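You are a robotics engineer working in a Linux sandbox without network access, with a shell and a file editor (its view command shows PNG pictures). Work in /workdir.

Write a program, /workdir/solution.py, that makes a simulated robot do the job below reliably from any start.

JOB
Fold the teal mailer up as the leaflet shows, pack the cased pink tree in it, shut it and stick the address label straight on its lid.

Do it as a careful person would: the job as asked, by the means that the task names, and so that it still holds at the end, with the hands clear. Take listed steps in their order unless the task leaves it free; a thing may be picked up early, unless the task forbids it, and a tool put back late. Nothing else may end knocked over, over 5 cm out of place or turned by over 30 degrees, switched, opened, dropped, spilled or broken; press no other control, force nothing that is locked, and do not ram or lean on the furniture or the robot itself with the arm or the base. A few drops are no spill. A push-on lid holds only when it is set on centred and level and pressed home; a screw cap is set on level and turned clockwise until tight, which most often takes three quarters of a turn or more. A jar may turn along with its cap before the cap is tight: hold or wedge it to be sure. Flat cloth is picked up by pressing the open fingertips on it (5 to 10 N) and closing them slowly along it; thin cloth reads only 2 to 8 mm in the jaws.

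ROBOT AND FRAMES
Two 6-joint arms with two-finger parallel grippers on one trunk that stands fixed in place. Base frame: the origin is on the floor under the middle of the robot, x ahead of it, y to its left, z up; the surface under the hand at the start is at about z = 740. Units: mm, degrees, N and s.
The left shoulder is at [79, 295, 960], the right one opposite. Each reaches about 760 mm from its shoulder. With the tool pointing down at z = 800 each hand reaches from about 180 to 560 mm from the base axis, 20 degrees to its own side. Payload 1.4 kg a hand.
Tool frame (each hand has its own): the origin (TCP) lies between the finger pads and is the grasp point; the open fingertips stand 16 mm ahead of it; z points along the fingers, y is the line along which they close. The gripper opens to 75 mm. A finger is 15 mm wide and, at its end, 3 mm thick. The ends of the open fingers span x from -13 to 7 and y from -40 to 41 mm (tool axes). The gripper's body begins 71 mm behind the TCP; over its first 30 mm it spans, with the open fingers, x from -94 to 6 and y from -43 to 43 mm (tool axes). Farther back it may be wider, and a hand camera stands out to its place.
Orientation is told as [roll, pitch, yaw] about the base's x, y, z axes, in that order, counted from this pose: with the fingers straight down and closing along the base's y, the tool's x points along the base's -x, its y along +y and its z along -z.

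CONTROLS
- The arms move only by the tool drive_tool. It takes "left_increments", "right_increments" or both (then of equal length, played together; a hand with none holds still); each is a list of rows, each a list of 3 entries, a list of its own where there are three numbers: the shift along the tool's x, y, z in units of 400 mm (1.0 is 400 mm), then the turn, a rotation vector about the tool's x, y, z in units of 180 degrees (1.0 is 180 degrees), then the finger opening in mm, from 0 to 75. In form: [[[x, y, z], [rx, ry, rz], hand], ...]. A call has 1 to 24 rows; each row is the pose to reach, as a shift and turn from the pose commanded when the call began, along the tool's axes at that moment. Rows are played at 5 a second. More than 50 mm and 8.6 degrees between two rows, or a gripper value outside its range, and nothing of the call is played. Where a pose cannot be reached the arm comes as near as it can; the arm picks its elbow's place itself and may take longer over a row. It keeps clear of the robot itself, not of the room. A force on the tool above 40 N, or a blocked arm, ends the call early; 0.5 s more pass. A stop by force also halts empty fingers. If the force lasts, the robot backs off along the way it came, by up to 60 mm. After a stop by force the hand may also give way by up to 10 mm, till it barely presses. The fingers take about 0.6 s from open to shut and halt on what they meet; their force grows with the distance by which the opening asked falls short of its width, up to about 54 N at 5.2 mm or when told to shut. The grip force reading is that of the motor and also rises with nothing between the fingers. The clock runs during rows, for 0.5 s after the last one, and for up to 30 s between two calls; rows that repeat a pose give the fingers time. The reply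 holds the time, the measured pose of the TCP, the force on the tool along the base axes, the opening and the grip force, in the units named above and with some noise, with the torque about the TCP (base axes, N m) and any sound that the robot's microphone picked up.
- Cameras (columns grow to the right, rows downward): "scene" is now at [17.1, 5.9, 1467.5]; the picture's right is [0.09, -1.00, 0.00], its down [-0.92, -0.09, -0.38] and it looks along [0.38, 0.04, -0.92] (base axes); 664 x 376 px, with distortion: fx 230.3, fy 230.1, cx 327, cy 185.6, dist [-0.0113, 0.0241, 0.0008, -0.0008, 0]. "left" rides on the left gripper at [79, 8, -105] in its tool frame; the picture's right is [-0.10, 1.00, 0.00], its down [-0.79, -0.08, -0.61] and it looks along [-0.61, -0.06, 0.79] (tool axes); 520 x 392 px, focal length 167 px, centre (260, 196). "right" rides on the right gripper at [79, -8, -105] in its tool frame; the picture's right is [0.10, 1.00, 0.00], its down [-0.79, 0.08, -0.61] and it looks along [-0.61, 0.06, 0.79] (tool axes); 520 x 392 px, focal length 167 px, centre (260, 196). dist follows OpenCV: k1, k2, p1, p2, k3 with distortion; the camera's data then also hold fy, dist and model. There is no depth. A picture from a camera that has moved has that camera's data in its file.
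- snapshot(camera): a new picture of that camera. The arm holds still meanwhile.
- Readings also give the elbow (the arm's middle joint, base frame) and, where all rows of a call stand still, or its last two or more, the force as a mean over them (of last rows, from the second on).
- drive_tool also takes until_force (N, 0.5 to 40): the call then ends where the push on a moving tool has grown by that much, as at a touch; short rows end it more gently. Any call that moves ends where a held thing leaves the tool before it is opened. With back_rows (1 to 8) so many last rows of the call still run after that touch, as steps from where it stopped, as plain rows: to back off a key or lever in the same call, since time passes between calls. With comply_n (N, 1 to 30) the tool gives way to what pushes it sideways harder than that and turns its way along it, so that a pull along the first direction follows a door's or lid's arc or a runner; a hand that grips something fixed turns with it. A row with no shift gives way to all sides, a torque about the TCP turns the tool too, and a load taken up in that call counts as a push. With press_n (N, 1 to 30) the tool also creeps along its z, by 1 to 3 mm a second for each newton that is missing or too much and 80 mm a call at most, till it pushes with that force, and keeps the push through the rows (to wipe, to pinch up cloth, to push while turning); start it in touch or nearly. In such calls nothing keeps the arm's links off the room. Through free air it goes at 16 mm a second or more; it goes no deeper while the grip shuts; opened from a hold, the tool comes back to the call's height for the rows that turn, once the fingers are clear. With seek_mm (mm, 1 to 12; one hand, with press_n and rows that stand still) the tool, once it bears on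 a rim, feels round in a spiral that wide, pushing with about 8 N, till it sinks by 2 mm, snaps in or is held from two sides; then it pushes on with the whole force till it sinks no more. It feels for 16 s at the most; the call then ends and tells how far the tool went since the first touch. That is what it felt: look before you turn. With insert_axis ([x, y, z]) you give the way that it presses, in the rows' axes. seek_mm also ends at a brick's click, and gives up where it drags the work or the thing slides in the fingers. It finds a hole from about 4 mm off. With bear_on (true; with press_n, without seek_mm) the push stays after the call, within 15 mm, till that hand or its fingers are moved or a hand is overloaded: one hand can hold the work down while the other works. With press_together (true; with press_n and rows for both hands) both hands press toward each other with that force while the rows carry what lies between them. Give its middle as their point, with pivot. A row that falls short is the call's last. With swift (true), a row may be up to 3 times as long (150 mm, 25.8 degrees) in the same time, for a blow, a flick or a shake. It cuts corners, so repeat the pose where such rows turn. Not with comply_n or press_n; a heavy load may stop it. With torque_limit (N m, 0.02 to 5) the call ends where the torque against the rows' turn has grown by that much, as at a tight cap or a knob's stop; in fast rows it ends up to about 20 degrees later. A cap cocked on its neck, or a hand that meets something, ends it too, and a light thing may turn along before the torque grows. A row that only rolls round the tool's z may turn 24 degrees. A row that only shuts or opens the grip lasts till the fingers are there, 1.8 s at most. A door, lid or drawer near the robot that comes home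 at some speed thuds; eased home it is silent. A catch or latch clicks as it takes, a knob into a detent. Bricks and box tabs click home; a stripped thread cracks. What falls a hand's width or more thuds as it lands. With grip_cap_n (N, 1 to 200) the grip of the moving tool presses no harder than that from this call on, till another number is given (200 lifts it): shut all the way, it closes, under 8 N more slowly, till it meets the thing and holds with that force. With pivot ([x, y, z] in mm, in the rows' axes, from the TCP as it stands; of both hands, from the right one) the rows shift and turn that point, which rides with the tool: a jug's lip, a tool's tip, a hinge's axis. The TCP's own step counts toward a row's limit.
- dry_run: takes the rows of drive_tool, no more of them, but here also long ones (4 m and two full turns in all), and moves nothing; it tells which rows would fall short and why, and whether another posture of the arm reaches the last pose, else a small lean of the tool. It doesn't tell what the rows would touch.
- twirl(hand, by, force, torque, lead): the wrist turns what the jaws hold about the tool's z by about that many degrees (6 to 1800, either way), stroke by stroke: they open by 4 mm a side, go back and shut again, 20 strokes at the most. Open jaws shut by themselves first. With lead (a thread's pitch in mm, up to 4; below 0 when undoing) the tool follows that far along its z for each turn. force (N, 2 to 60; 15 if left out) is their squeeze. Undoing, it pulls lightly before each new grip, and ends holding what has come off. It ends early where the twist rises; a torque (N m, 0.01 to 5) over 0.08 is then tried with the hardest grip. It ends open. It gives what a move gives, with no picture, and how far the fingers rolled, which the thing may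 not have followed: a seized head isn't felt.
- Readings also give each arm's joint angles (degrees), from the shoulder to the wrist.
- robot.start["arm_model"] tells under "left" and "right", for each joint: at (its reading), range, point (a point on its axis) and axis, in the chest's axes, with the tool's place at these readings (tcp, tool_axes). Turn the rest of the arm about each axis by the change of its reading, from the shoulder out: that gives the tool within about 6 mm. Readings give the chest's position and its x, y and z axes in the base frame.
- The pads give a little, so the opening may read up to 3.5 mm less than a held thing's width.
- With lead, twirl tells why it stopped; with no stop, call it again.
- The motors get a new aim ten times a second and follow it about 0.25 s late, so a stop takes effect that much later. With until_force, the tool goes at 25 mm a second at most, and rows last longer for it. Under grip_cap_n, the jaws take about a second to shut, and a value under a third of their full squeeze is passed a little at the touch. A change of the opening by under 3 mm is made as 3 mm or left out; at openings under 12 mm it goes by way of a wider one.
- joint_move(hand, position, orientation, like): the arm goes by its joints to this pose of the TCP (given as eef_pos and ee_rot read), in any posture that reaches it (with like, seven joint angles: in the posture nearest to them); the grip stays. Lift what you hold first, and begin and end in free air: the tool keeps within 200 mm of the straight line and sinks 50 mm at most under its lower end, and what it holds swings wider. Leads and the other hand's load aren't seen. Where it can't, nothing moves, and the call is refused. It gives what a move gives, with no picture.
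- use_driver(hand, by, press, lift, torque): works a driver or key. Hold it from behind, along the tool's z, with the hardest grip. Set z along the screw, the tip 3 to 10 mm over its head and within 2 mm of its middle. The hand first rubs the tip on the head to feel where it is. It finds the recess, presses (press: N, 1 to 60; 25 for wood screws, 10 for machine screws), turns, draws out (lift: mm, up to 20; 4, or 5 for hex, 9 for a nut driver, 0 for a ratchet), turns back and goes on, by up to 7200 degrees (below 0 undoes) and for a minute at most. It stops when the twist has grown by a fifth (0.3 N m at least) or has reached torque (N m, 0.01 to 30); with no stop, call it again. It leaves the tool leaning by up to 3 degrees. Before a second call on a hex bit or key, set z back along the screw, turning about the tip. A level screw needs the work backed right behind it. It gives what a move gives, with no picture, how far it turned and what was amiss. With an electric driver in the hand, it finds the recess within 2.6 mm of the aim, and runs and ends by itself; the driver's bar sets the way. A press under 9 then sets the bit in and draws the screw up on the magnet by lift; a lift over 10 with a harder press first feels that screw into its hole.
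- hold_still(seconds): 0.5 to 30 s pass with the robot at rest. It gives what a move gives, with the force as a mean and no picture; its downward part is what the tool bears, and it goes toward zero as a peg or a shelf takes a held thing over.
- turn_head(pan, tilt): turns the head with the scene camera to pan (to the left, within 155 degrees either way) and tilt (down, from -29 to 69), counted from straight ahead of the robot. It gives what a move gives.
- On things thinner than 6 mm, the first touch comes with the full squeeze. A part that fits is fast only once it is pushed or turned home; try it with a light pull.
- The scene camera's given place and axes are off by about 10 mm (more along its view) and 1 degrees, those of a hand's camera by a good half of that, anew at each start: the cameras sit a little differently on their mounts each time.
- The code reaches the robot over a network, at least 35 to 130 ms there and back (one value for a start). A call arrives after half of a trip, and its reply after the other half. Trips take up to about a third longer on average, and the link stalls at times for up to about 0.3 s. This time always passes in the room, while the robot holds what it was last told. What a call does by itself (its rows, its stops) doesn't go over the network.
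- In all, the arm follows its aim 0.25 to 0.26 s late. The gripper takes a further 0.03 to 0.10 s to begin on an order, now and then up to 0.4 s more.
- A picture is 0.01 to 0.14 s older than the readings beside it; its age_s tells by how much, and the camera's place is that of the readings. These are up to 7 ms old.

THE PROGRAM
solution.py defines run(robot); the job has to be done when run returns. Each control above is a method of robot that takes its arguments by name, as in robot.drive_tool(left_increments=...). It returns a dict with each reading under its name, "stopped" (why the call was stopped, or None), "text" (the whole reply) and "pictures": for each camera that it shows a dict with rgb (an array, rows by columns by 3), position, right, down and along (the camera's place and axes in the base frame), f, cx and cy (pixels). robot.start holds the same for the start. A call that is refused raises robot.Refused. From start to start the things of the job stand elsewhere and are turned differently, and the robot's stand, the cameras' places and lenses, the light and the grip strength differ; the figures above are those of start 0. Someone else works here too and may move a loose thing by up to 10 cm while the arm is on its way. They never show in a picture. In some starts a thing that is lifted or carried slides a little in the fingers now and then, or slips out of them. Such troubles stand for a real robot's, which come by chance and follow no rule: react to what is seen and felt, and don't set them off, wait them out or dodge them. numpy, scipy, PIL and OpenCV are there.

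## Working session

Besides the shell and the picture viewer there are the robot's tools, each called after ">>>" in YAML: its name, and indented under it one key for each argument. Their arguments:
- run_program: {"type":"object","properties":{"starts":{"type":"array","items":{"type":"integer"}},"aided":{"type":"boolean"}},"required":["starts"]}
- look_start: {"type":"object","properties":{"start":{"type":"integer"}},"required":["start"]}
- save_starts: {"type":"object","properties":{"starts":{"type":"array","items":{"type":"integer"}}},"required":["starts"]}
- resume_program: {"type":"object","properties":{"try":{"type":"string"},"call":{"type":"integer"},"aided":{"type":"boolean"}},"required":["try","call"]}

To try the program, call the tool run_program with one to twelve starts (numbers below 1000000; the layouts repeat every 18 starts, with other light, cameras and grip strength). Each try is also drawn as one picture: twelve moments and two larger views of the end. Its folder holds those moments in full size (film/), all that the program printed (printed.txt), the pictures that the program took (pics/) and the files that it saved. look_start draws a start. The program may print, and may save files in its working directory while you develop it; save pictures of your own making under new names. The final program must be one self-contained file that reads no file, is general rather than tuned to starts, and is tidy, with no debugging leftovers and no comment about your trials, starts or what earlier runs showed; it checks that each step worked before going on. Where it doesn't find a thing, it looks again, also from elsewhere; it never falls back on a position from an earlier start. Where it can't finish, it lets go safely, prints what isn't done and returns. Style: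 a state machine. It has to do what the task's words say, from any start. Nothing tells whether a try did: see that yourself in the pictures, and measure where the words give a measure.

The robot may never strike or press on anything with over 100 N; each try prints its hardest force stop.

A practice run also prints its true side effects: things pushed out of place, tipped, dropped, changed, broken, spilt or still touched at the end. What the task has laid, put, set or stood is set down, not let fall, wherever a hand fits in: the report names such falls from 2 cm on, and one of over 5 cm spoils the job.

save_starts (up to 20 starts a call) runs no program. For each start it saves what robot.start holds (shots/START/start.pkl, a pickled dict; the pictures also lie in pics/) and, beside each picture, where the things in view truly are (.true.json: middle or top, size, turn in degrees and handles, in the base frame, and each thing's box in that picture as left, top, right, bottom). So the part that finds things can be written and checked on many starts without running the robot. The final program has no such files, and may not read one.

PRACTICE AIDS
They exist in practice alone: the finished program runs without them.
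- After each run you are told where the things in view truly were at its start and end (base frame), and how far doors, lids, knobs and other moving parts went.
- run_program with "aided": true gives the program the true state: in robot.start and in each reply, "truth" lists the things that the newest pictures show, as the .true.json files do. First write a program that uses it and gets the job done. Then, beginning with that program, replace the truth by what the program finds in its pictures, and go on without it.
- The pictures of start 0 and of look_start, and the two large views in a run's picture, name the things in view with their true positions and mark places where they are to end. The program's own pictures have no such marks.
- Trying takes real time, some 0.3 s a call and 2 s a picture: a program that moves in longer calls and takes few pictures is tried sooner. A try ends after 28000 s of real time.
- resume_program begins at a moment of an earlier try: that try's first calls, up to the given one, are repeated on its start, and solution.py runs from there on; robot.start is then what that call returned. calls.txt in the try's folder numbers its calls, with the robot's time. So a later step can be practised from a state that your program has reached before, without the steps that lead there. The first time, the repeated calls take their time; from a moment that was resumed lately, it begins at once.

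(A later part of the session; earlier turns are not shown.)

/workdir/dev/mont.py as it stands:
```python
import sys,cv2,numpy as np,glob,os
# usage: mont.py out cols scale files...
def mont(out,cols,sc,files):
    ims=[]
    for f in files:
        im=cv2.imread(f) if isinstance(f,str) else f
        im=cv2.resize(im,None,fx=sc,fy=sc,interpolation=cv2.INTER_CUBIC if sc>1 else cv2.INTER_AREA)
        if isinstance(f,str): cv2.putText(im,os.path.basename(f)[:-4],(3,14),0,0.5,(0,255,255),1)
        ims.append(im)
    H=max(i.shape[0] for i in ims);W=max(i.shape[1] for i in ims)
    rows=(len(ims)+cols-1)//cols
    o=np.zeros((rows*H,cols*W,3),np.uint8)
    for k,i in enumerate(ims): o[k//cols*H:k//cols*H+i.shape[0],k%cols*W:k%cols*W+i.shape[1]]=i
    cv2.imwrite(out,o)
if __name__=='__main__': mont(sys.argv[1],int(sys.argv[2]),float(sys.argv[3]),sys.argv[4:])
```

```bash
cd /workdir; cat src/h_hands.py
```

```text
from g_paths import *

# ---------------------------------------------------------------------------
# Single actions of the hands
# ---------------------------------------------------------------------------

NOBODY = (np.array([[0, 0, 1e4]]), np.zeros(1))
LEVEL = np.array([1, 1, 0])
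FOLLOWED = 0.8   # share of a dragging fingertip's way that the card follows


def bending(angles):
    """The share of a full bend's moment that a crease takes on its way from the first of these angles."""
    return (np.maximum(angles - angles[0], 0) / (140 - angles[0])) ** 0.7


class Hands(Body):
    def folds(self, side):
        """The crease angles, with that side named left."""
        return self.belief.folds[SAME_SIDE[side]]

    def park(self, hand):
        """Take a hand out of the way. There, in free air, it shows whether its command is still known."""
        pose = posed((320, 420 * SIDE[hand], 1000), -25 * SIDE[hand], -20)
        for _ in range(2):
            if norm((self.aim(hand) - pose)[:3, 3]) > 10:
                self.travel(hand, pose)
            if abs(self.arms[hand].goal - self.arms[hand].q).max() > 1.5:
                self.arms[hand].adopt()

    def park_both(self):
        """One arm may be in the other's way."""
        with suppress(Trouble):
            self.park('left')
        self.park('right')
        self.park('left')

    @contextmanager
    def trying(self, plan):
        """A way of turning the hand that runs into trouble is shunned afterwards."""
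        try:
            yield
        except Trouble:
            self.shunned.append(plan.local[1])
            raise

    def approach(self, plan, within=1.0):
        """Go to the first pose of a plan, and look from there to place the hand exactly."""
        self.travel(plan.hand, plan.poses[0], plan.path.gaps[0])
        if not self.look(plan.hand).good and not self.look('scene').good:
            raise Trouble('the mailer is not as it should be')
        self.arms[plan.hand].contact = plan.contact
        plan.refresh()
        self.settle(plan.hand, plan.poses[0], within)

    def follow(self, plan, first, last, gap=None, **options):
        gap = plan.path.gaps[first:last] if gap is None else gap
        return self.go(plan.hand, plan.poses[first:last], gap, **options)

    def bear(self, hand, newtons):
        self.go(hand, self.aim(hand), force=pressing(newtons), rest=1)

    def withdraw(self, hand, distance=30):
        self.go(hand, self.aim(hand) @ shift(0, 0, -distance))

    def hold(self, plan, loose=False):
        """Hold the mailer, by a grip on its card or with the fingertips."""
        if np.ptp(plan.path.gaps):
            self.take_card(plan)
        else:
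            self.approach(plan, 4)
        if not loose:
            self.tighten(plan)

    def tighten(self, plan):
        if np.ptp(plan.path.gaps):
            self.follow(plan, 2, 3, gap=0, pace=8, turn=3)
            self.expect_wall(plan, -1, 2)
        else:
            self.follow(plan, 1, 2, pace=8)
        self.bear(plan.hand, plan.path.press)
        plan.place = self.tool(plan.hand)

    def leave(self, plan):
        """End a hold."""
        if np.ptp(plan.path.gaps):
            self.release(plan)
            self.expect_wall(plan, 0, 5)
        else:
            self.let_go(plan.hand)

    def expect_wall(self, plan, stage, sigma):
        """A wall that a hold brings upright stands as at a stage of it."""
        wall = plan.path.crease
        if not self.belief.locked[wall]:
            self.belief.expect_fold(PANELS[wall].name, plan.path.folds[stage, wall], sigma)

    def back_off(self, hand):
        """Whatever a hand was doing at the card, take its push off, open it and draw it back."""
        arm = self.arms[hand]
        if self.clearance(hand, arm.q, arm.opening)[:2].min() < 15:
            with suppress(Trouble):
                self.go(hand, self.tool(hand), sliding=True)
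                gaps = arm.opening + (arm.opening > 1) * np.array([6, 24, 24])
                self.grip(hand, gaps[0], rest=2, grip_cap_n=200)
                self.go(hand, self.aim(hand) @ shift(0, 0, np.array([-7, -18, -45])), gaps, sliding=True, pace=6)

    def lag(self, hand, direction):
        """How far the tool trails its aim along a direction, and the push that would make up for it."""
        arm = self.arms[hand]
        lag = (apply(self.aim(hand), arm.contact) - apply(self.tool(hand), arm.contact)) @ direction
        lever = levers(hand, arm.q, apply(arm.measured, arm.contact)) @ direction
        return lag, lag / (1e3 * lever ** 2 @ (1 / STIFFNESS + np.radians(FLEX)))

    def braced(self, hand, poses, gap, force, holder, **options):
        """Move a tool. The hand on a holder's plan, if there is one, pushes back; where the mailer gives way
        all the same, the tool goes after it."""
        if not holder or holder.place is None:
            return self.go(hand, poses, gap, force, sliding=True, **options)
        stroke, other = Stroke(self.drift(holder) @ poses, gap, force), holder.hand
        brace = Stroke(len(stroke.poses) * [self.aim(other)],
                       force=pressing(holder.path.press) - holder.path.lever * LEVEL * force)
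        self.move({other: brace, hand: stroke}, sliding=True, **options)

    def drift(self, holder):
        """How the mailer has given way under the hand that holds it."""
        return shift(holder.path.lever * LEVEL * (apply(self.tool(holder.hand), PAD) - apply(holder.place, PAD)))

    def strive(self, hand, poses, gaps, pushes, limit=8.0, ways=None, holder=None, bias=0):
        """Follow poses against about these forces along the way; push more or less as the tool trails or leads."""
        arm, extra = self.arms[hand], 0.0
        if ways is None:
            ways = unit(np.diff(apply(np.concatenate([[self.aim(hand)], poses]), arm.contact), axis=0))
        steps = list(zip(poses, np.broadcast_to(gaps, len(poses)), np.broadcast_to(pushes, len(poses)), ways))
        for i, (pose, gap, push, way) in enumerate(steps):
            for _ in range(4):
                force = np.clip(push + extra, -1, limit)
                self.braced(hand, pose, gap, force * way + bias, holder, pace=10, turn=4, rest=1)
                lag, missing = self.lag(hand, way)
                extra = np.clip(extra + 0.8 * missing, -1 - push, limit - push)
                if lag < (4.5 if i < len(steps) - 1 else 1.2) or force == limit:
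                    break
            if norm(apply(self.aim(hand), arm.contact) - apply(self.tool(hand), arm.contact)) > 30:
                raise Trouble(f'the {hand} hand is caught')

    def drag(self, plans, boxes):
        """Slide the mailer through these poses under a fingertip of each hand. The tips slip a little,
        so each part of the way begins with a look."""
        for plan in plans:
            self.hold(plan)
        for i, box in enumerate([*boxes, boxes[-1], boxes[-1]]):
            start, strokes = self.belief.box, {}
            miss = spot(inv(start) @ box)
            tips = np.array([apply(self.tool(plan.hand), TIP) for plan in plans])
            for plan, way in zip(plans, (carry(box @ inv(start), tips) - tips) / FOLLOWED):
                pose = shift(way) @ nudge(vec(0, 0, 0, 0, 0, miss[2]), apply(self.aim(plan.hand), TIP))
                force = plan.path.press * (0.5 * way / max(norm(way), 8) - (0, 0, 1))
                strokes[plan.hand] = Stroke([self.aim(plan.hand), pose @ self.aim(plan.hand)], force=force)
            if (i >= len(boxes) and norm(miss * (1, 1, 2.5)) < 7
                    or not all(self.can_take(hand, s.poses[1], s.forces[1]) for hand, s in strokes.items())):
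                break
            try:
                self.move(strokes, pace=10, turn=3, rest=1)
            finally:
                moved = tips + FOLLOWED * (np.array([apply(self.tool(plan.hand), TIP) for plan in plans]) - tips)
                turn = wrap(atand(*(moved[1] - moved[0])[1::-1]) - atand(*(tips[1] - tips[0])[1::-1]))
                self.belief.expect_box(shift(moved.mean(0)) @ spin(0, 0, turn) @ shift(-tips.mean(0)) @ start, 4, 2.5)
            if not self.look('scene').good and not self.look(*SIDE).good:
                break
        for plan in plans:
            self.let_go(plan.hand)
        self.belief.expect_box(None, 2, 1)

    def let_go(self, hand, height=15):
        """Take the push off a fingertip where it is, and lift it."""
        here = self.tool(hand)
        self.go(hand, [here, shift(0, 0, height) @ here], rest=1)

    def take_card(self, plan):
        """Shut the fingers on the card at a plan's second pose."""
        self.approach(plan, 2)
        self.follow(plan, 1, 2, pace=10, rest=1)
        self.follow(plan, 1, 2, gap=12, sliding=True, grip_cap_n=45)
        self.follow(plan, 1, 2, gap=0, sliding=True, rest=4)
        if not 1 < self.arms[plan.hand].opening < 9:
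            raise Trouble('the fingers have missed the card')

    def release(self, plan):
        """Let go of the card, and draw the hand off it the way it came."""
        hand = plan.hand
        self.go(hand, self.tool(hand))
        self.grip(hand, plan.path.gaps[0], rest=2, grip_cap_n=200)
        self.go(hand, self.aim(hand) @ inv(plan.local[1]) @ plan.local[0])

    def steer(self, plan, boxes):
        """Slide the mailer through these poses by its front wall."""
        self.take_card(plan)
        hold = inv(self.belief.box) @ plan.poses[2]
        self.go(plan.hand, boxes @ hold, pace=15, turn=4, rest=1)
        self.settle(plan.hand)
        self.belief.expect_box(boxes[-1], 4, 3)
        self.release(plan)

    def pinch(self, plan):
        """Crease a flat panel, so that its edge stands off the table. The jaws close with a small, steady force."""
        hand, arm, path = plan.hand, self.arms[plan.hand], plan.path
        shove = (self.belief.box @ MIRROR[plan.side])[:3, :3] @ path.shove
        across = np.sign(shove @ plan.poses[3, :3, 1]) * plan.poses[:, :3, 1]
        forces = pressing(path.press) + norm(shove) * across
        self.approach(plan, 9)
        self.settle(hand, plan.poses[1])
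        self.follow(plan, 2, 3)
        self.bear(hand, path.press)
        self.grip(hand, path.gaps[-1], rest=4, grip_cap_n=7)
        self.braced(hand, plan.poses[3], None, forces[3], plan.holder)
        self.grip(hand, path.gaps[-1], rest=3, grip_cap_n=7 + 0.6 * norm(shove))
        for i in range(4, len(forces)):
            self.braced(hand, plan.poses[i], path.gaps[-1], forces[i], plan.holder, turn=2.5)
            if i < 7 and arm.opening < path.gaps[-1] + 1.5 and norm(shove) > 4:
                break
        else:
            self.wait(3)
        self.braced(hand, self.tool(hand), None, (0, 0, 0), plan.holder)
        self.grip(hand, 75, rest=1, grip_cap_n=200)
        self.go(hand, [shift(0, 0, 10) @ self.tool(hand), plan.poses[0]])

    def roll(self, plan, stiffness=0):
        """Take a panel between the fingers, bend it over, bring it back to its rest and let go.
        The stiffness is the force that a full bend takes at the plan's point of contact."""
        hand, angles = plan.hand, plan.path.folds[:, plan.path.crease]
        top = angles.argmax() + 1
        self.take_card(plan)
        if stiffness:
            self.strive(hand, plan.poses[2:top], 0, stiffness * bending(angles[2:top]))
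        else:
            self.follow(plan, 2, top, gap=0, force=pressing(plan.path.press), pace=15, turn=4)
        self.wait(10)
        self.follow(plan, top, -1, gap=0, pace=15, turn=4)
        self.grip(hand, plan.path.gaps[-1], grip_cap_n=200)
        self.follow(plan, -1, None)

    def poke(self, plan, stiffness):
        """Push a panel round with a fingertip, and ease it back."""
        holder, angles = plan.holder, plan.path.folds[:, plan.path.crease]
        ways = self.tangents(plan, PANELS[plan.path.crease].name)
        self.approach(plan, 2)
        self.strive(plan.hand, plan.poses[1:], 0, stiffness * bending(angles[1:]), 2 * stiffness, ways[1:], holder)
        self.wait(3)
        self.braced(plan.hand, plan.poses[angles > rest_angle(angles[-1]) - 15][::-1], 0, (0, 0, 0), holder, pace=10)
        self.withdraw(plan.hand, 35)

    def tangents(self, plan, crease):
        """For each stage, the way in which the end of a wall moves as it rises."""
        i = INDEX[crease]
        normals = np.array([folded(folds)[i, :3, 2] for folds in plan.path.folds])
        return normals @ (self.belief.box @ MIRROR[plan.side])[:3, :3].T

    def roll_top(self, plan):
        """The finger has to get all the way under the top, or the inner wall's crease takes the bend."""
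        hand, ways = plan.hand, self.tangents(plan, 'left outer')
        inward = -(self.belief.box @ MIRROR[plan.side])[:3, 1]
        self.approach(plan, 9)
        self.settle(hand, plan.poses[1])
        self.look(hand)
        self.follow(plan, 2, 4, pace=8)
        self.strive(hand, plan.poses[4:5], plan.path.gaps[4], 1, 7, [inward])
        if self.lag(hand, inward)[0] > 3.5:
            raise Trouble('the finger has not slid under the side')
        self.follow(plan, 5, 6, gap=0, rest=3, grip_cap_n=200)
        if not 1 < self.arms[hand].opening < 9:
            raise Trouble('the fingers have missed the side')
        self.follow(plan, 6, 10, gap=0, force=pressing(plan.path.press), pace=10, turn=4)
        self.wait(10)
        self.follow(plan, 10, 12, gap=0, pace=10, turn=4)
        self.strive(hand, plan.poses[12:15], 0, 1.5, 4, ways[12:15])
        self.follow(plan, 15, 16, gap=0, pace=10, turn=4)
        self.grip(hand, plan.path.gaps[-1])
        self.follow(plan, -1, None)

    def close_side(self, plan):
        """Tells if the tabs have clicked home. A wall that is brought upright sets its ear down on the side,
        which has to be steep by then, or it locks under the ear."""
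        hand, gaps, ways = plan.hand, plan.path.gaps, self.tangents(plan, 'left outer')
        inward, down, extra = ways[8], pressing(1), 0.0

        def reach(stage, gap, force, rest=2, **options):
            self.braced(hand, plan.poses[stage], gap, force, plan.holder, pace=8, turn=4, rest=rest, **options)

        self.approach(plan, 3)
        self.follow(plan, 1, 2, pace=10, rest=1)
        self.settle(hand, within=2)
        for i in (2, 3):
            self.follow(plan, i, i + 1, pace=8, rest=2)
        slopes, pushes = plan.path.folds[:, INDEX['left outer']], np.r_[5 * [0], 1.2, 3 * [1.8]]
        steep = np.clip(np.argmax(slopes > 52), 5, 7) + 1
        self.strive(hand, plan.poses[4:steep], 75, pushes[4:steep], 4, ways[4:steep], plan.holder)
        if plan.holder.place is None:
            self.tighten(plan.holder)
            self.belief.expect_fold(f'{plan.side} outer', slopes[steep - 1], 6)
            self.belief.expect_box(None, 6, 3.5, tilt=1.5)
            seen = self.look(hand).good or self.look('scene').good
            self.belief.expect_box()
            if not seen:
                raise Trouble('the mailer has slipped away')
        self.strive(hand, plan.poses[steep:9], 75, pushes[steep:], 4, ways[steep:9], plan.holder)
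        for i, push in zip(range(8, 15), (0, 0, 0, 1, 2, 2.5, 2.5)):
            for attempt in range(4):
                gap = gaps[i - 1] if attempt == 0 and i > 11 else gaps[i]
                reach(i, gap, (0.8 if push else 1.2) * inward + (push + extra) * down, grip_cap_n=25 if push else 12)
                lag, missing = self.lag(hand, down)
                extra = np.clip(extra + 0.8 * missing, -push - 3 * (i == 8), 8)
                if lag < 3 + 2 * (i < 11) and (lag > -5 or i > 8) and gap == gaps[i]:
                    break
            if lag > 14 or i < 12 and self.arms[hand].opening > gap + 11:
                raise Trouble('the side is jammed')
        for squeeze in (14, 10, 18):
            reach(15, 22, 2 * down)
            self.grip(hand, 0, rest=6, grip_cap_n=20)
            reach(16, 0, 0 * down, 4)
            if not self.clicked and self.arms[hand].opening < 13:
                self.grip(hand, 0, rest=4, grip_cap_n=squeeze)
                reach(17, 0, 16 * down)
                reach(18, 0, 19 * down, 3)
            self.go(hand, self.tool(hand), sliding=True)
            self.grip(hand, 22, rest=2, grip_cap_n=200)
            if self.clicked:
                break
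        gap = 24 if self.clicked else 66
        self.braced(hand, [plan.poses[17], plan.poses[19], shift(0, 0, gap) @ plan.poses[19]], (24, gap, gap),
                    (0, 0, 0), plan.holder, pace=10)
        return self.clicked

    def press_home(self, plan):
        """Press ever harder on a side whose tabs stand in their slots, until they click."""
        self.approach(plan)
        self.follow(plan, 1, 2, pace=8, rest=1)
        for share in (0.3, 0.6, 0.8, 1):
            if not self.clicked:
                self.bear(plan.hand, share * plan.path.press)
        self.let_go(plan.hand)

    def close_lid(self, plan):
        hand, gaps, ways = plan.hand, plan.path.gaps, self.tangents(plan, 'lid')
        inward = np.cross(ways, self.belief.box[:3, 1])
        self.approach(plan, 9)
        self.settle(hand, plan.poses[1])
        self.strive(hand, plan.poses[2:5], gaps[2:5], (2, 3.5, 4.5), 9, inward[2:5])
        for i, push in zip(range(5, 10), (3.5, 2.8, 2, 1.2, 0.8)):
            self.strive(hand, plan.poses[i:i + 1], gaps[i], 1.3, 5, ways[i:i + 1], bias=push * inward[i])
        for i in (10, 11):
            self.follow(plan, i, i + 1, force=2.5 * ways[i], sliding=True, pace=5, turn=4, rest=1)
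        for share in (0.4, 1):
            self.follow(plan, 12, 13, force=pressing(share * plan.path.press), pace=5, rest=2)
        self.wait(10)
        self.follow(plan, 12, 13, rest=1)
        self.follow(plan, 13, None, pace=5)
```

```bash
cd /workdir; sed -n '66,106p' runs/119_start206/printed.txt | cut -c1-200; awk '$1>=868 && $1<=950 || ($1=="##" && $2>=868 && $2<=950)' runs/119_start206/log.txt | cut -c1-270; ls runs/119_start206 | grep -E "fit(8[6-9]|9[0-5]).*jpg"
```

```text
  use rr 0 [[-90, 50, 20], [-105, 40, 20]] hold tuck 30 2 at [ 336. -100.   29.] 1s
822-860 [22] bend the right wing: True | Rwing ?/89 | est 334 -98 28 82s 473M
  spot [ 400. -100.   50.] 4s
  advance 876 4 True [ 400. -100.   50.] 40s
860-880 [23] line the mailer up: True | tuck ?/69 | est 401 -101 50 54s 473M
  use ll 16 [[-90, -40, -24], [-90, -40, 2]] at [ 401. -101.   50.] 0s
880-911 [24] shut the lid: False | lid ?/59 tuck ?/52 | est 405 -100 50 87s 473M
911-911 [21] bend the left wing: TROUBLE |  | est 405 -100 50 2s 473M
bend the left wing: there is no place where the hands can do it
914-914 [22] bend the right wing: TROUBLE | tuck ?/71 Lwing ?/101 Rwing ?/92 | est 406 -100 50 2s 473M
bend the right wing: there is no place where the hands can do it
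  use rr 15 [[-90, -3, 37], [-90, -3, 5]] at [ 406. -101.   50.] 0s
   fit 940 right 0.15 31
   fit 944 scene left right 0.36 360
917-947 [24] shut the lid: False | back ?/92 lid ?/50 tuck ?/67 Lwing ?/106 | est 439 -66 49 94s 479M
947-947 [21] bend the left wing: TROUBLE |  | est 439 -66 49 2s 479M
bend the left wing: there is no place where the hands can do it
950-950 [22] bend the right wing: TROUBLE |  | est 438 -65 49 2s 479M
bend the right wing: there is no place where the hands can do it
  use rr 12 [[-90, -3, 32], [-90, -3, 8]] at [439. -66.  50.] 0s
   fit 978 right 0.16 50
   fit 982 scene left right 0.16 147
953-985 [24] shut the lid: False | Lwing ?/114 | est 468 -36 49 90s 479M
985-985 [21] bend the left wing: TROUBLE |  | est 468 -36 49 2s 479M
bend the left wing: there is no place where the hands can do it
988-988 [22] bend the right wing: TROUBLE |  | est 468 -36 49 2s 479M
bend the right wing: there is no place where the hands can do it
  use rr 13 [[-90, -3, 31], [-90, -3, 7]] at [468. -36.  49.] 0s
   fit 1014 right 0.11 26
   fit 1018 scene left right 0.19 157
991-1021 [24] shut the lid: False |  | est 498 -4 48 71s 479M
1021-1021 [21] bend the left wing: TROUBLE |  | est 498 -4 48 3s 479M
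bend the left wing: there is no place where the hands can do it
1024-1024 [22] bend the right wing: TROUBLE |  | est 497 -4 48 2s 479M
bend the right wing: there is no place where the hands can do it
  use rr 13 [[-90, -3, 30], [-90, -3, 7]] at [498.  -4.  48.] 0s
   fit 1049 right 0.15 48
   fit 1053 scene left right 0.15 123
1027-1056 [24] shut the lid: False | lid ?/47 tuck ?/63 | est 528 28 47 80s 479M
1056-1056 [21] bend the left wing: TROUBLE |  | est 528 28 47 3s 479M
bend the left wing: there is no place where the hands can do it
868 l [-58.4 38.0 55.4] err [1.5 1.2 3.7] rot [-0 0 0] F [1 -9 -1] gap 0>2.4 51N take_card<steer
869 l [-18.0 -18.1 56.1] err [-5.2 2.5 4.4] rot [-0 0 -1] F [3 -32 2] gap 0>2.4 52N steer<advance
870 l [-13.7 -21.1 56.0] err [-0.9 -0.4 4.3] rot [-0 0 0] F [3 -20 -0] gap 0>2.4 52N settle<steer
871 l [-13.5 -21.4 55.6] err [-0.6 -0.7 3.9] rot [-0 0 0] F [2 -8 -3] gap 0>2.4 52N settle<steer
872 l [-13.5 -21.0 56.0] err [-0.7 -0.3 4.3] rot [-0 0 0] F [3 -22 -2] gap 0>2.4 51N settle<steer
873 l [-13.3 -21.1 55.7] err [-0.5 -0.4 3.9] rot [-0 0 0] F [3 -21 -1] gap 0>2.4 52N settle<steer
874 l [-58.8 37.3 56.8] err [0.8 0.7 1.1] rot [-0 0 0] F [-5 -23 2] gap 0>2.4 52N release<steer
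875 l [-58.3 37.6 56.7] err [1.3 1.0 1.0] rot [-0 -0 -0] F [-6 -25 2] gap 26>25.5 0N release<steer
876 l [-60.6 38.7 109.6] err [-1.2 1.8 1.9] rot [-0 -0 -0] F [-8 -27 7] gap 26>25.5 0N release<steer
877 l [345.8 397.1 277.2] err [-0.7 -0.1 0.8] rot [-1 0 -0] F [-1 -1 -1] gap 26>25.5 0N travel<park
880 LOOK scene left right 0.69 783 3.8s front ?/89 back ?/86 tuck ?/69 Lfear ?/90 Lbear ?/90 Louter ?/90 Ltop ?/80 Linner ?/100 Lwing ?/88 Rfear ?/90 Rbear ?/90 Router ?/89 Rtop ?/80 Rinner ?/100 Rwing ?/89 box 401 -101 50
## 880 line the mailer up True
881 l [84.3 32.3 243.6] err [-4.2 1.1 4.8] rot [-0 0 -1] F [1 -1 -2] gap 26>25.5 0N travel<approach
882 l [84.0 31.7 244.1] err [-4.5 0.5 5.3] rot [-0 0 -1] F [1 -2 -1] gap 34>33.6 0N travel<approach
883 LOOK left 0.72 151 0.9s front ?/89 back ?/86 tuck ?/64 Lfear ?/90 Lbear ?/90 Louter ?/90 Ltop ?/80 Linner ?/100 Lwing ?/90 Rfear ?/90 Rbear ?/90 Router ?/89 Rtop ?/80 Rinner ?/100 Rwing ?/89 box 397 -99 50
884 l [87.3 32.7 243.5] err [-4.0 1.5 2.2] rot [-0 0 -0] F [2 -2 1] gap 34>33.6 0N settle<approach
885 l [71.3 2.4 210.3] err [-3.8 3.3 3.6] rot [-0 0 -1] F [2 -11 2] gap 34>33.6 0N settle<close_lid
886 l [74.7 -2.2 207.0] err [-0.4 -1.3 0.3] rot [-0 0 0] F [3 -13 3] gap 34>33.6 0N settle<close_lid
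887 l [75.0 -1.8 208.8] err [-0.1 -0.9 2.1] rot [-0 -0 -0] F [2 -9 1] gap 34>33.6 0N settle<close_lid
888 l [75.4 -1.8 208.9] err [0.3 -0.8 2.2] rot [-0 -0 -0] F [2 -5 -1] gap 34>33.6 0N settle<close_lid
889 l [75.1 0.1 203.8] err [-0.1 1.1 -2.9] rot [0 0 0] F [2 -10 1] gap 34>33.6 0N settle<close_lid
890 l [65.0 -0.2 192.4] err [-4.6 7.2 1.0] rot [1 0 -0] F [2 -12 -1] gap 36>36.8 0N strive<close_lid
891 l [62.3 -0.7 180.6] err [-5.8 6.6 -2.6] rot [1 1 -1] F [1 -8 -3] gap 35>36.8 1N strive<close_lid
892 l [59.5 -0.8 176.5] err [-7.1 6.5 -0.3] rot [1 1 -1] F [2 -9 -4] gap 31>30.8 1N strive<close_lid
893 l [32.0 -0.5 175.2] err [-6.2 6.9 1.0] rot [1 1 -1] F [-0 -9 -3] gap 31>30.8 1N strive<close_lid
894 l [6.5 -0.6 165.3] err [-4.7 6.7 0.6] rot [1 0 -1] F [-2 -13 -2] gap 31>30.8 1N strive<close_lid
895 l [-16.5 -1.0 150.2] err [-3.8 6.4 1.2] rot [1 0 -0] F [-3 -11 -2] gap 31>30.8 1N strive<close_lid
896 l [-36.3 -1.5 129.9] err [-4.2 5.8 1.9] rot [1 0 -0] F [-3 -8 -3] gap 31>31.1 2N strive<close_lid
897 l [-52.1 -5.5 109.8] err [-6.2 1.8 6.9] rot [-1 1 -0] F [-6 -11 -3] gap 31>31.5 1N strive<close_lid
898 l [-53.4 -6.1 107.6] err [-7.5 1.3 4.7] rot [-1 1 -1] F [-5 -9 -3] gap 31>31.5 1N strive<close_lid
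899 l [-58.4 -4.3 102.6] err [-9.0 3.1 0.4] rot [-0 0 -1] F [-2 -6 -2] gap 44>43.8 0N close_lid<fold
900 l [-58.8 -0.7 105.1] err [-3.1 6.7 -1.9] rot [1 -0 -1] F [-1 -5 -2] gap 62>61.9 0N close_lid<fold
901 l [-63.4 -0.5 88.3] err [-2.0 6.8 3.1] rot [1 -1 -1] F [-3 -10 -6] gap 64>65.1 0N close_lid<fold
902 l [-64.4 -0.8 85.9] err [-2.9 6.5 0.8] rot [1 -1 -1] F [-2 -7 -12] gap 64>65.1 0N close_lid<fold
904 l [-64.6 -3.3 86.8] err [-3.1 4.0 1.7] rot [-0 -1 -0] F [-1 -7 -1] gap 64>65.1 0N close_lid<fold
905 l [-61.6 -5.2 134.7] err [-3.6 2.1 4.7] rot [-1 -0 -0] F [-2 -9 1] gap 64>65.1 0N close_lid<fold
906 LOOK left 0.65 122 1.8s front ?/89 back ?/87 lid ?/63 tuck ?/54 Lfear ?/90 Lbear ?/90 Louter ?/90 Ltop ?/80 Linner ?/100 Lwing ?/87 Rfear ?/90 Rbear ?/90 Router ?/89 Rtop ?/80 Rinner ?/100 Rwing ?/89 box 401 -99 51
908 l [348.0 394.3 277.2] err [-1.2 0.4 0.9] rot [-0 0 -0] F [-0 -1 -0] gap 64>65.1 0N travel<park
911 LOOK scene left right 0.64 545 10.8s front ?/89 back ?/89 lid ?/59 tuck ?/52 Lfear ?/90 Lbear ?/90 Louter ?/90 Ltop ?/80 Linner ?/100 Lwing ?/87 Rfear ?/90 Rbear ?/90 Router ?/89 Rtop ?/80 Rinner ?/100 Rwing ?/91 box 405 -100 50
## 911 shut the lid False
## 911 bend the left wing TROUBLE
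914 LOOK scene left right 0.66 549 4.6s front ?/89 back ?/89 lid ?/58 tuck ?/71 Lfear ?/90 Lbear ?/90 Louter ?/90 Ltop ?/80 Linner ?/100 Lwing ?/101 Rfear ?/90 Rbear ?/90 Router ?/89 Rtop ?/80 Rinner ?/100 Rwing ?/92 box 406 -100 50
## 914 bend the left wing True
## 914 bend the right wing TROUBLE
917 LOOK scene left right 0.66 549 4.0s front ?/89 back ?/89 lid ?/58 tuck ?/71 Lfear ?/90 Lbear ?/90 Louter ?/90 Ltop ?/80 Linner ?/100 Lwing ?/101 Rfear ?/90 Rbear ?/90 Router ?/89 Rtop ?/80 Rinner ?/100 Rwing ?/92 box 406 -101 50
## 917 bend the right wing True
## 917 line the mailer up True
918 r [-84.7 7.5 165.5] err [-1.7 0.3 2.6] rot [-0 -0 0] F [3 -1 -2] gap 0>0.0 42N travel<approach
919 r [-83.9 8.3 165.1] err [-0.9 1.1 2.3] rot [-0 -0 0] F [2 -2 -2] gap 34>33.9 0N travel<approach
920 LOOK right 0.67 226 1.4s front ?/89 back ?/91 lid ?/55 tuck ?/42 Lfear ?/90 Lbear ?/90 Louter ?/90 Ltop ?/80 Linner ?/100 Lwing ?/88 Rfear ?/90 Rbear ?/90 Router ?/89 Rtop ?/80 Rinner ?/100 Rwing ?/92 box 404 -95 50
921 r [-101.0 5.1 192.8] err [-1.4 1.1 1.2] rot [-0 -0 0] F [3 -2 1] gap 34>33.9 0N settle<approach
922 r [-71.6 2.0 152.2] err [-0.9 0.6 1.3] rot [-0 -0 0] F [4 -2 -2] gap 34>33.9 0N settle<close_lid
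923 r [-71.3 1.9 148.8] err [-0.6 0.5 -2.1] rot [0 1 -0] F [2 -2 -2] gap 34>33.9 0N settle<close_lid
924 r [-70.6 1.1 151.0] err [0.1 -0.3 0.1] rot [-0 0 -0] F [-0 -1 -2] gap 34>33.9 0N settle<close_lid
925 r [-57.6 1.2 134.9] err [0.4 0.4 1.7] rot [-1 -0 0] F [4 -2 -4] gap 36>37.1 0N strive<close_lid
926 r [-44.8 0.3 128.0] err [4.1 -0.6 3.6] rot [-1 -1 0] F [5 -3 -3] gap 35>33.9 0N strive<close_lid
927 r [-36.4 0.8 121.9] err [4.9 -0.1 3.7] rot [-1 -1 1] F [5 -3 -2] gap 31>31.1 0N strive<close_lid
928 r [-43.7 1.2 112.7] err [0.4 0.3 -0.5] rot [-1 0 -0] F [2 -3 -4] gap 31>31.1 0N strive<close_lid
929 r [-48.3 2.1 106.6] err [-1.7 1.2 -1.4] rot [-1 1 -0] F [2 -4 -5] gap 31>31.1 0N strive<close_lid
930 r [-52.4 2.5 99.8] err [-3.5 1.7 -3.1] rot [-0 1 -0] F [3 -3 -4] gap 31>31.1 0N strive<close_lid
931 r [-54.7 2.9 94.0] err [-3.8 2.0 -3.5] rot [-0 1 -0] F [1 -2 -6] gap 31>31.1 0N strive<close_lid
932 r [-57.8 3.5 88.1] err [-5.1 2.6 -4.0] rot [-0 1 -0] F [3 -3 -6] gap 31>31.1 0N strive<close_lid
933 r [-68.7 4.8 82.8] err [-12.1 3.9 -7.7] rot [0 3 -0] F [5 -4 -3] gap 44>44.1 0N close_lid<fold
934 r [-75.5 4.4 90.3] err [-11.2 3.5 -4.2] rot [0 2 0] F [6 -4 -1] gap 62>62.3 0N close_lid<fold
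935 r [-79.0 3.9 66.0] err [-10.9 3.0 -6.2] rot [0 2 0] F [3 -2 -3] gap 64>62.3 0N close_lid<fold
936 r [-92.4 6.9 52.9] err [-24.3 6.1 -19.3] rot [0 5 0] F [7 -4 -2] gap 64>62.3 0N close_lid<fold
938 r [-75.5 2.4 69.2] err [-7.4 1.5 -3.0] rot [0 1 0] F [2 -1 -0] gap 64>62.3 0N close_lid<fold
939 r [-70.3 -0.1 118.2] err [-1.8 -1.0 1.0] rot [-1 0 0] F [3 -2 1] gap 64>62.6 0N close_lid<fold
940 LOOK right 0.15 31 1.3s front ?/89 back ?/90 lid ?/90 tuck ?/89 Lfear ?/90 Lbear ?/90 Louter ?/90 Ltop ?/80 Linner ?/100 Lwing ?/89 Rfear ?/90 Rbear ?/90 Router ?/89 Rtop ?/80 Rinner ?/100 Rwing ?/89 box 404 -95 50
941 r [-305.8 -142.3 280.1] err [-0.3 0.7 3.7] rot [-1 -0 0] F [-0 -2 0] gap 64>62.6 0N travel<park
944 LOOK scene left right 0.36 360 10.2s front ?/89 back ?/90 lid ?/90 tuck ?/89 Lfear ?/90 Lbear ?/90 Louter ?/90 Ltop ?/80 Linner ?/100 Lwing ?/89 Rfear ?/90 Rbear ?/90 Router ?/89 Rtop ?/80 Rinner ?/100 Rwing ?/89 box 404 -95 50
944 LOOK scene left right 0.70 573 8.7s front ?/89 back ?/92 lid ?/50 tuck ?/71 Lfear ?/90 Lbear ?/90 Louter ?/90 Ltop ?/80 Linner ?/100 Lwing ?/107 Rfear ?/90 Rbear ?/90 Router ?/89 Rtop ?/80 Rinner ?/100 Rwing ?/90 box 439 -66 49
947 LOOK scene left right 0.71 596 8.1s front ?/89 back ?/92 lid ?/50 tuck ?/67 Lfear ?/90 Lbear ?/90 Louter ?/90 Ltop ?/80 Linner ?/100 Lwing ?/106 Rfear ?/90 Rbear ?/90 Router ?/89 Rtop ?/80 Rinner ?/100 Rwing ?/92 box 439 -66 49
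## 947 shut the lid False
## 947 bend the left wing TROUBLE
950 LOOK scene left right 0.69 583 3.0s front ?/89 back ?/92 lid ?/50 tuck ?/67 Lfear ?/90 Lbear ?/90 Louter ?/90 Ltop ?/80 Linner ?/100 Lwing ?/106 Rfear ?/90 Rbear ?/90 Router ?/89 Rtop ?/80 Rinner ?/100 Rwing ?/92 box 438 -65 49
## 950 bend the left wing True
## 950 bend the right wing TROUBLE
fit860.jpg
fit863.jpg
fit880.jpg
fit883.jpg
fit906.jpg
fit911.jpg
fit914.jpg
fit917.jpg
fit920.jpg
fit940.jpg
fit944.jpg
fit947.jpg
fit950.jpg
fit953.jpg
fit956.jpg
```

```bash
cd /workdir/runs/119_start206; python3 -c "
from PIL import Image
for n in (883,906,911,920,947): print(n, Image.open(f'fit{n}.jpg').size)"; ls pics | wc -l; ls pics | grep -E "^(88|90|91|92|94)" | grep png; cd /workdir/dev; python3 mont.py /tmp/m.png 2 1.0 ../runs/119_start206/fit883.jpg ../runs/119_start206/fit906.jpg ../runs/119_start206/fit920.jpg ../runs/119_start206/fit940.jpg
```

```text
883 (1040, 784)
906 (1040, 784)
911 (3408, 784)
920 (1040, 784)
947 (3408, 784)
740
888_right.png
903_right.png
909_scene.png
910_left.png
911_right.png
914_left.png
929_scene.png
```

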